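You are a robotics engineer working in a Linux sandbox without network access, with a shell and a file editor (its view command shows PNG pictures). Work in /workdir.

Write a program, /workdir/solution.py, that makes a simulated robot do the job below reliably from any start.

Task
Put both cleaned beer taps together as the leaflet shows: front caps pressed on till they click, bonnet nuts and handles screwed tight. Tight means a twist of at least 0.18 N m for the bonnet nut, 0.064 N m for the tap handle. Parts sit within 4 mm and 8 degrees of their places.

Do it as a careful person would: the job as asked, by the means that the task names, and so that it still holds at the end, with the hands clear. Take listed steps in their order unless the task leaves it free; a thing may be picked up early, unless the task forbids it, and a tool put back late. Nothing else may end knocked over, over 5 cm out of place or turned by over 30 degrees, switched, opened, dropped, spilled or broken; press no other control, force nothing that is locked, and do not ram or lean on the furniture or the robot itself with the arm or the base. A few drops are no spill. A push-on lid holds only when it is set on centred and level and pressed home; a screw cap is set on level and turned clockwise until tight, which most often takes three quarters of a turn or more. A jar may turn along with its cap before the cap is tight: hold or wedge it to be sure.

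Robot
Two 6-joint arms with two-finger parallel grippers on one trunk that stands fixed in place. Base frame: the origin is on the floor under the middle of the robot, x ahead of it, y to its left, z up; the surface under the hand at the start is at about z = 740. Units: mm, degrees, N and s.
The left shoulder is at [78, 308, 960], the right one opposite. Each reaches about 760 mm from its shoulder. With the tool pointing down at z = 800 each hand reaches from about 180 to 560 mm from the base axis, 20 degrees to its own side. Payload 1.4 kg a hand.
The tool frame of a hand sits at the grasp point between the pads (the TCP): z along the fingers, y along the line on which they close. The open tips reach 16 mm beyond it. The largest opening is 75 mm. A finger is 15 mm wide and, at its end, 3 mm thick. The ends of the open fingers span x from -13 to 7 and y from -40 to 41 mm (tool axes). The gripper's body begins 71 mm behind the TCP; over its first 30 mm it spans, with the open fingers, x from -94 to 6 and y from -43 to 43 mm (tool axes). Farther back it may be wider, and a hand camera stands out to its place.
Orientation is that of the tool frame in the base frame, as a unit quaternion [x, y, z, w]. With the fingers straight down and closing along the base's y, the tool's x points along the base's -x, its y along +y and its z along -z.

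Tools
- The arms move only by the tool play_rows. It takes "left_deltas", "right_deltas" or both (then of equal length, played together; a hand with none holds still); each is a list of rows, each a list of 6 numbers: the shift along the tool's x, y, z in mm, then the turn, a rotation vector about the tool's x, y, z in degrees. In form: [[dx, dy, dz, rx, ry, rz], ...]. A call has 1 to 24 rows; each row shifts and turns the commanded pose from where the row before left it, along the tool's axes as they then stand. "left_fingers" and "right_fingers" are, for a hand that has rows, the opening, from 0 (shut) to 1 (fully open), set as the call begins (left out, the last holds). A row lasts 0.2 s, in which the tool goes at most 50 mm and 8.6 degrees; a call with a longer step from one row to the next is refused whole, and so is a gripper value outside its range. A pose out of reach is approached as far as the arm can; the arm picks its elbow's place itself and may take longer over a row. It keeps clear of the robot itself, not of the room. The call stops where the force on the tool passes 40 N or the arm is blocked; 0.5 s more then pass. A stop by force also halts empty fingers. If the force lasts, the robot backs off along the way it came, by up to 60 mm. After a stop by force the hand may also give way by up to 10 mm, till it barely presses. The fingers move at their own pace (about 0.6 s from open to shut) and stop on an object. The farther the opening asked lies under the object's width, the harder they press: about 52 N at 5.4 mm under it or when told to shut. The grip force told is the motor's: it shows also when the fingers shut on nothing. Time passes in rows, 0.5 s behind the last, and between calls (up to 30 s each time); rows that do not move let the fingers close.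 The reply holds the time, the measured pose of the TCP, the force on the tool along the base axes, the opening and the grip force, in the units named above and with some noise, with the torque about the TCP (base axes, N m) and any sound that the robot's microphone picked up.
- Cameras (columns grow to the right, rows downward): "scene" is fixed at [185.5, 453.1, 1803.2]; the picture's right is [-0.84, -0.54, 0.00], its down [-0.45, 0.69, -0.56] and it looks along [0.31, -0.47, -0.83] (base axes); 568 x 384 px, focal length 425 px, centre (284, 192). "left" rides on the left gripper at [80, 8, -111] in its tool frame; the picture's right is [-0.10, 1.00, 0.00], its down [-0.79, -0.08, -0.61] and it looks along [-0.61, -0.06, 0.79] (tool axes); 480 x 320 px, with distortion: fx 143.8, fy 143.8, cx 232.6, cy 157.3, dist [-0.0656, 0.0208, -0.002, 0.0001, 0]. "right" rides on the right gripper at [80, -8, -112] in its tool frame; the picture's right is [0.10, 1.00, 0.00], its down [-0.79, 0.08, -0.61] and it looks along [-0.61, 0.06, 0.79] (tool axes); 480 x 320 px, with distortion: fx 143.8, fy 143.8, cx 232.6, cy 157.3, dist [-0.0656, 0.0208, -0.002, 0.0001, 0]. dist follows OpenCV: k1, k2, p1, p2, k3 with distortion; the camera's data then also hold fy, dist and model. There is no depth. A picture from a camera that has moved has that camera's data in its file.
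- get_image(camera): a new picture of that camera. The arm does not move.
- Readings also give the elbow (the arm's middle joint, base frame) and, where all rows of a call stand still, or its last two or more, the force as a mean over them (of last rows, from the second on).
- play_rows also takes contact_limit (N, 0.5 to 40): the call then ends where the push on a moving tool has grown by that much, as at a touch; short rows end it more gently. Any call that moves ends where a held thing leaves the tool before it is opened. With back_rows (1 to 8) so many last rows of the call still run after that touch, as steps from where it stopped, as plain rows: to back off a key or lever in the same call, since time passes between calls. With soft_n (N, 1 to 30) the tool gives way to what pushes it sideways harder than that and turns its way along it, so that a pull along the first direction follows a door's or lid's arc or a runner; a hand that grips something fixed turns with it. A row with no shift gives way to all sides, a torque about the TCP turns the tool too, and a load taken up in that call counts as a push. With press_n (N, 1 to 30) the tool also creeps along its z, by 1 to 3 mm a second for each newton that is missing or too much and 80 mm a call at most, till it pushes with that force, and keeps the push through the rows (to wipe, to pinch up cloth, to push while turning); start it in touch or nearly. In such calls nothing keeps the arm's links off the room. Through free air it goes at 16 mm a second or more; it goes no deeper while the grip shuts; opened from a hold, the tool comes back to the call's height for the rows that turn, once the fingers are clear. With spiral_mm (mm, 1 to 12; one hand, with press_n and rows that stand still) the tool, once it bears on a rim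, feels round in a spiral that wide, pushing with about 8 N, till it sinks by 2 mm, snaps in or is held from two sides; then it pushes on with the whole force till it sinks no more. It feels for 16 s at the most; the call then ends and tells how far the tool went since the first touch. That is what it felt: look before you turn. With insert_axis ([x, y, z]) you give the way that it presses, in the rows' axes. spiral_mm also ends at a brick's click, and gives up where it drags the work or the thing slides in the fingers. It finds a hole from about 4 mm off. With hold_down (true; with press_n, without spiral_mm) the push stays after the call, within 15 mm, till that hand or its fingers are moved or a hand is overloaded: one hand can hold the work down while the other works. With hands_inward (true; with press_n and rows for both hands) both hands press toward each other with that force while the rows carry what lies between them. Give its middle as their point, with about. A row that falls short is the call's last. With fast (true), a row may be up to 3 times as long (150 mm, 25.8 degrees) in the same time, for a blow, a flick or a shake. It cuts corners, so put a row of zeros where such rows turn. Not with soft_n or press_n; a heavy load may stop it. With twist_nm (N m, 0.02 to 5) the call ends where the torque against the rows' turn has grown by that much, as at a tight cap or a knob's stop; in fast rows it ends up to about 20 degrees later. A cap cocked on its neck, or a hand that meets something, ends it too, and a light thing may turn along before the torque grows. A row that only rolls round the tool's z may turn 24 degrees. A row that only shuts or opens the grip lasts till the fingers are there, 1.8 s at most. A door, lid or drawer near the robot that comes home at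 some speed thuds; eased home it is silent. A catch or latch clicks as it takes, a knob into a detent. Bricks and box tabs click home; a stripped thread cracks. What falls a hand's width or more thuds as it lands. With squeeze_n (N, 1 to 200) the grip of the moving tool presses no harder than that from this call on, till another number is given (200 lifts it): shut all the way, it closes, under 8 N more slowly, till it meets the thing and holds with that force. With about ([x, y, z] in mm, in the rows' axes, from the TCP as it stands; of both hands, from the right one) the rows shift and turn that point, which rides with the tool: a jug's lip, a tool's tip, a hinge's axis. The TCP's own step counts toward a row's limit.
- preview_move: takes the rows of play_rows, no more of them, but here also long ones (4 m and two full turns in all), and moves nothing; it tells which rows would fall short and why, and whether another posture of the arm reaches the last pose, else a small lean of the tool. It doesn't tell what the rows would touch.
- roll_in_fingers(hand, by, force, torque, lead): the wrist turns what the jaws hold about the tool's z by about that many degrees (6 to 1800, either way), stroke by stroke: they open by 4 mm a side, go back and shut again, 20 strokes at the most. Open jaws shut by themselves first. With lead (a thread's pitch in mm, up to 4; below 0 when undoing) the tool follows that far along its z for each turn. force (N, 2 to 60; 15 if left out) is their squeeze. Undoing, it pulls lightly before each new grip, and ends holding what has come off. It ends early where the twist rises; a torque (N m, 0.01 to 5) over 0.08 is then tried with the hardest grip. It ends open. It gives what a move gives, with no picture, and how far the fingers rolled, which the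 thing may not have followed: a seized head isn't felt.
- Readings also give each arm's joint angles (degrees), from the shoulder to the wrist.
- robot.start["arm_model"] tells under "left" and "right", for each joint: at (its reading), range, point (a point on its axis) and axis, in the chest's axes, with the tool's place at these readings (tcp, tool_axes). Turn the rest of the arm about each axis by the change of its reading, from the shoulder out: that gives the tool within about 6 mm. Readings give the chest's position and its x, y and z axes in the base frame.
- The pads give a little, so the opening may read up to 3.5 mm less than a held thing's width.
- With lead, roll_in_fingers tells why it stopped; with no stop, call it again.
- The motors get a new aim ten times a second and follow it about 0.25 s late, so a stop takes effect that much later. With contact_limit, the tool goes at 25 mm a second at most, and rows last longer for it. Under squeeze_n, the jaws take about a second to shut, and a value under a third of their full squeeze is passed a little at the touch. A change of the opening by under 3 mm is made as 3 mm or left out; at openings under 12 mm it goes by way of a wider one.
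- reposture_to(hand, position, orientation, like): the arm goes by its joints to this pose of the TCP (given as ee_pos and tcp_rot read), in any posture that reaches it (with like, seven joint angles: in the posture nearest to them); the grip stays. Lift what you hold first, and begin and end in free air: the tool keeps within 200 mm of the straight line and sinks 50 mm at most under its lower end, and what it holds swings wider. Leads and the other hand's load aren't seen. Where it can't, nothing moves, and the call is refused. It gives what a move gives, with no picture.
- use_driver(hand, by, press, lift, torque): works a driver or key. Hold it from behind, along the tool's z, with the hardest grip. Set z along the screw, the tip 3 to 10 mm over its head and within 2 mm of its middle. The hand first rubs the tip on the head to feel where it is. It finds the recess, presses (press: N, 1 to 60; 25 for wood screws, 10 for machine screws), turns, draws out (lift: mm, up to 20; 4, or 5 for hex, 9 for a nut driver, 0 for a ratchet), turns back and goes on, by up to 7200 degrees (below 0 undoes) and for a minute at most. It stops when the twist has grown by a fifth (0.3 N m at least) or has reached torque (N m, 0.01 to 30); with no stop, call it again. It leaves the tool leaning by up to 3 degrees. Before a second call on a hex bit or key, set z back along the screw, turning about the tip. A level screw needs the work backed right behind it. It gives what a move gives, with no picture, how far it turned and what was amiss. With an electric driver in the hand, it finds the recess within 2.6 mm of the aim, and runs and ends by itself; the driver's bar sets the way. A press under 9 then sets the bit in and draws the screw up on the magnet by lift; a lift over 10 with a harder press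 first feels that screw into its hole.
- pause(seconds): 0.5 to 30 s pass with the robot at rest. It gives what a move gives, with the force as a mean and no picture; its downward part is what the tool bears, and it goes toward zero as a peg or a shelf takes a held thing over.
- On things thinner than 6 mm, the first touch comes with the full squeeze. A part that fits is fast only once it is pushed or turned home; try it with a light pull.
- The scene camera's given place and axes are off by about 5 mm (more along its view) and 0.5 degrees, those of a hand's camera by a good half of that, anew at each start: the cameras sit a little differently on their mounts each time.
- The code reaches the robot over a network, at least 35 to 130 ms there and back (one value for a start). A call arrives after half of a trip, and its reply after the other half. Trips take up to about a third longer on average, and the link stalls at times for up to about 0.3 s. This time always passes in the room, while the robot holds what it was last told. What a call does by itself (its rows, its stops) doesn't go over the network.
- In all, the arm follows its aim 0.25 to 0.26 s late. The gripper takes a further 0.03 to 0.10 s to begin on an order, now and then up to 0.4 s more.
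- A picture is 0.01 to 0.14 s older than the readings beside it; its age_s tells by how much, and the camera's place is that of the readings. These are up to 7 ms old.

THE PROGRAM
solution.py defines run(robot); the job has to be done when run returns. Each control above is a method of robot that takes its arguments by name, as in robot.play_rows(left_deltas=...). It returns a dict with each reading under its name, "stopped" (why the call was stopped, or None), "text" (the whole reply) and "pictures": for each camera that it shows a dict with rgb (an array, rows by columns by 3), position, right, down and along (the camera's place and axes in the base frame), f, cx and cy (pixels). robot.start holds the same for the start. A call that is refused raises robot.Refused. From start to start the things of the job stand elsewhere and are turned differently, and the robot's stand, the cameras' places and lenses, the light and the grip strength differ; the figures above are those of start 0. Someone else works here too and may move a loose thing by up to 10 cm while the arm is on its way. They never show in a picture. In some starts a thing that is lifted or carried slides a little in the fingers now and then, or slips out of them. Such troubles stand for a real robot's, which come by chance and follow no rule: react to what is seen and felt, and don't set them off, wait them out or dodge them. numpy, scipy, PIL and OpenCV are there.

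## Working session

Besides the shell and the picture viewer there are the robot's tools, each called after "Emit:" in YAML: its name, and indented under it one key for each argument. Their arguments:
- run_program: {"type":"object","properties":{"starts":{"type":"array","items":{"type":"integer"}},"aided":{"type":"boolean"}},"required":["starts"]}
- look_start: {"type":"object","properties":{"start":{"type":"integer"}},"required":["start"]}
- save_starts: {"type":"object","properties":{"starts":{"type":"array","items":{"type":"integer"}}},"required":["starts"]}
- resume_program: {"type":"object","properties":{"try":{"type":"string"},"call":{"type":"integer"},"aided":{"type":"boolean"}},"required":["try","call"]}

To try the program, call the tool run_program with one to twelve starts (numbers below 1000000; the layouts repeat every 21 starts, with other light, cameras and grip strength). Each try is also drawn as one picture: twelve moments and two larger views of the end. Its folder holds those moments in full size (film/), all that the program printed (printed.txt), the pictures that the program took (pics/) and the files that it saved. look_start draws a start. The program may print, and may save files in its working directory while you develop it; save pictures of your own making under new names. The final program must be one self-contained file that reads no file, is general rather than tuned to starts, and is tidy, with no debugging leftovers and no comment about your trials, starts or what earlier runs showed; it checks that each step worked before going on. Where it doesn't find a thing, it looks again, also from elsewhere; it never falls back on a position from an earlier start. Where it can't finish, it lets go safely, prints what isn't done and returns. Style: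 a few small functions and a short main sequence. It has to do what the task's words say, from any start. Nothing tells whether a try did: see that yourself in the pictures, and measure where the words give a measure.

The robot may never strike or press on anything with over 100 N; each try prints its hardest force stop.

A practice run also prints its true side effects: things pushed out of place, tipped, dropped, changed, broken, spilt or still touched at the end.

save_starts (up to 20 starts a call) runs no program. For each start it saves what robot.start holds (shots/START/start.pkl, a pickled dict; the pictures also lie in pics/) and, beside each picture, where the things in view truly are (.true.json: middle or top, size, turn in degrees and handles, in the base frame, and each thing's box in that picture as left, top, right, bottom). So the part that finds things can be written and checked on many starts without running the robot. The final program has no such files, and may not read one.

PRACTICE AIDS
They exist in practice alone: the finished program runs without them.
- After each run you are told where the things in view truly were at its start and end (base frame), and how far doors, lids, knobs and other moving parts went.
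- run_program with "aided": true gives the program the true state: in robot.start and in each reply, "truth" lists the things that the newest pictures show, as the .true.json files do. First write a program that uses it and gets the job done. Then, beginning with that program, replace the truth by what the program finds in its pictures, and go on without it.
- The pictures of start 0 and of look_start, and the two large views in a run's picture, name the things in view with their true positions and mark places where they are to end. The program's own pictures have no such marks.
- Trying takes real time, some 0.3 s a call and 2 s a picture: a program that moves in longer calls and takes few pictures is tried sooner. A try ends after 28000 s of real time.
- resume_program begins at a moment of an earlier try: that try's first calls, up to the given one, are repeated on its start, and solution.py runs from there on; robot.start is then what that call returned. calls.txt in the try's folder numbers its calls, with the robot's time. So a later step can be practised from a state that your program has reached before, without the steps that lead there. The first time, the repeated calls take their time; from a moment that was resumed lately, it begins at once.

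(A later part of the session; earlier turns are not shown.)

View /workdir/m1030.png

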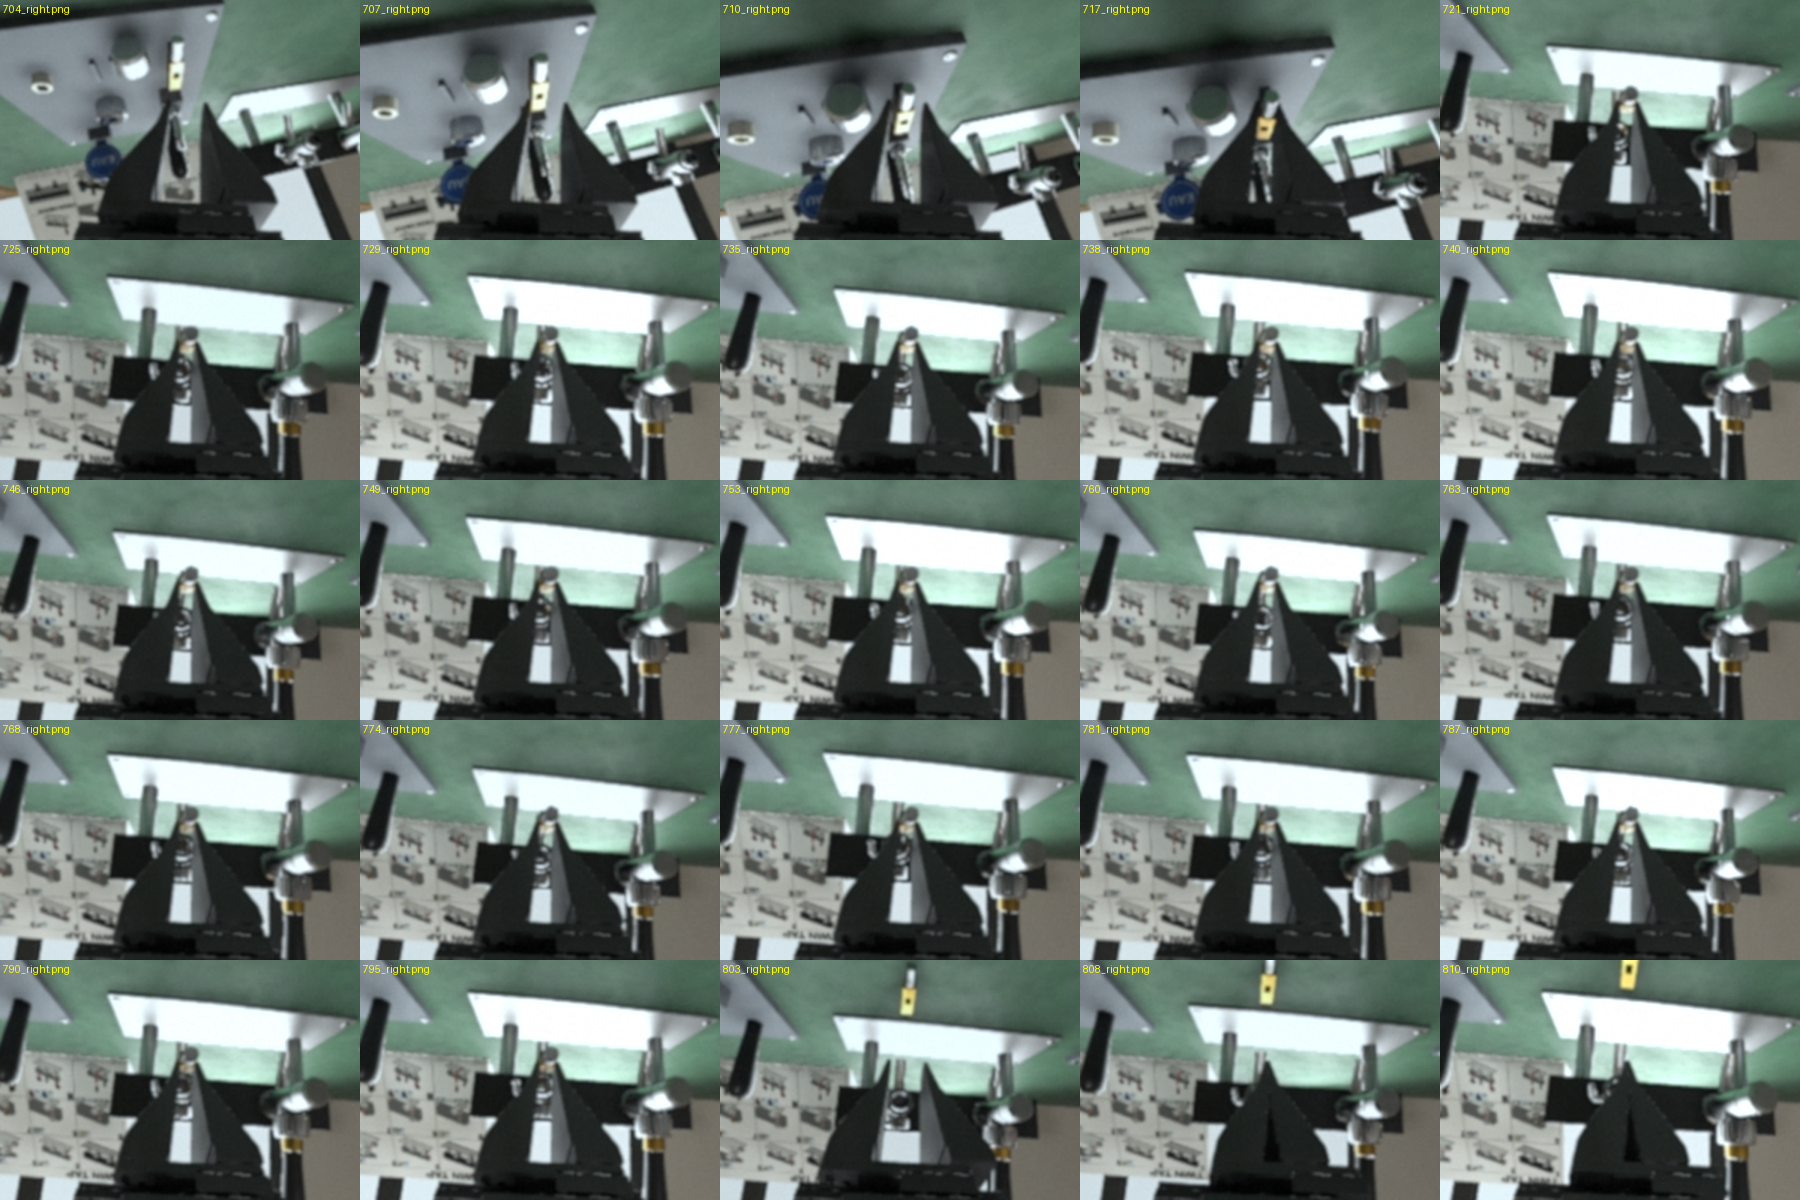

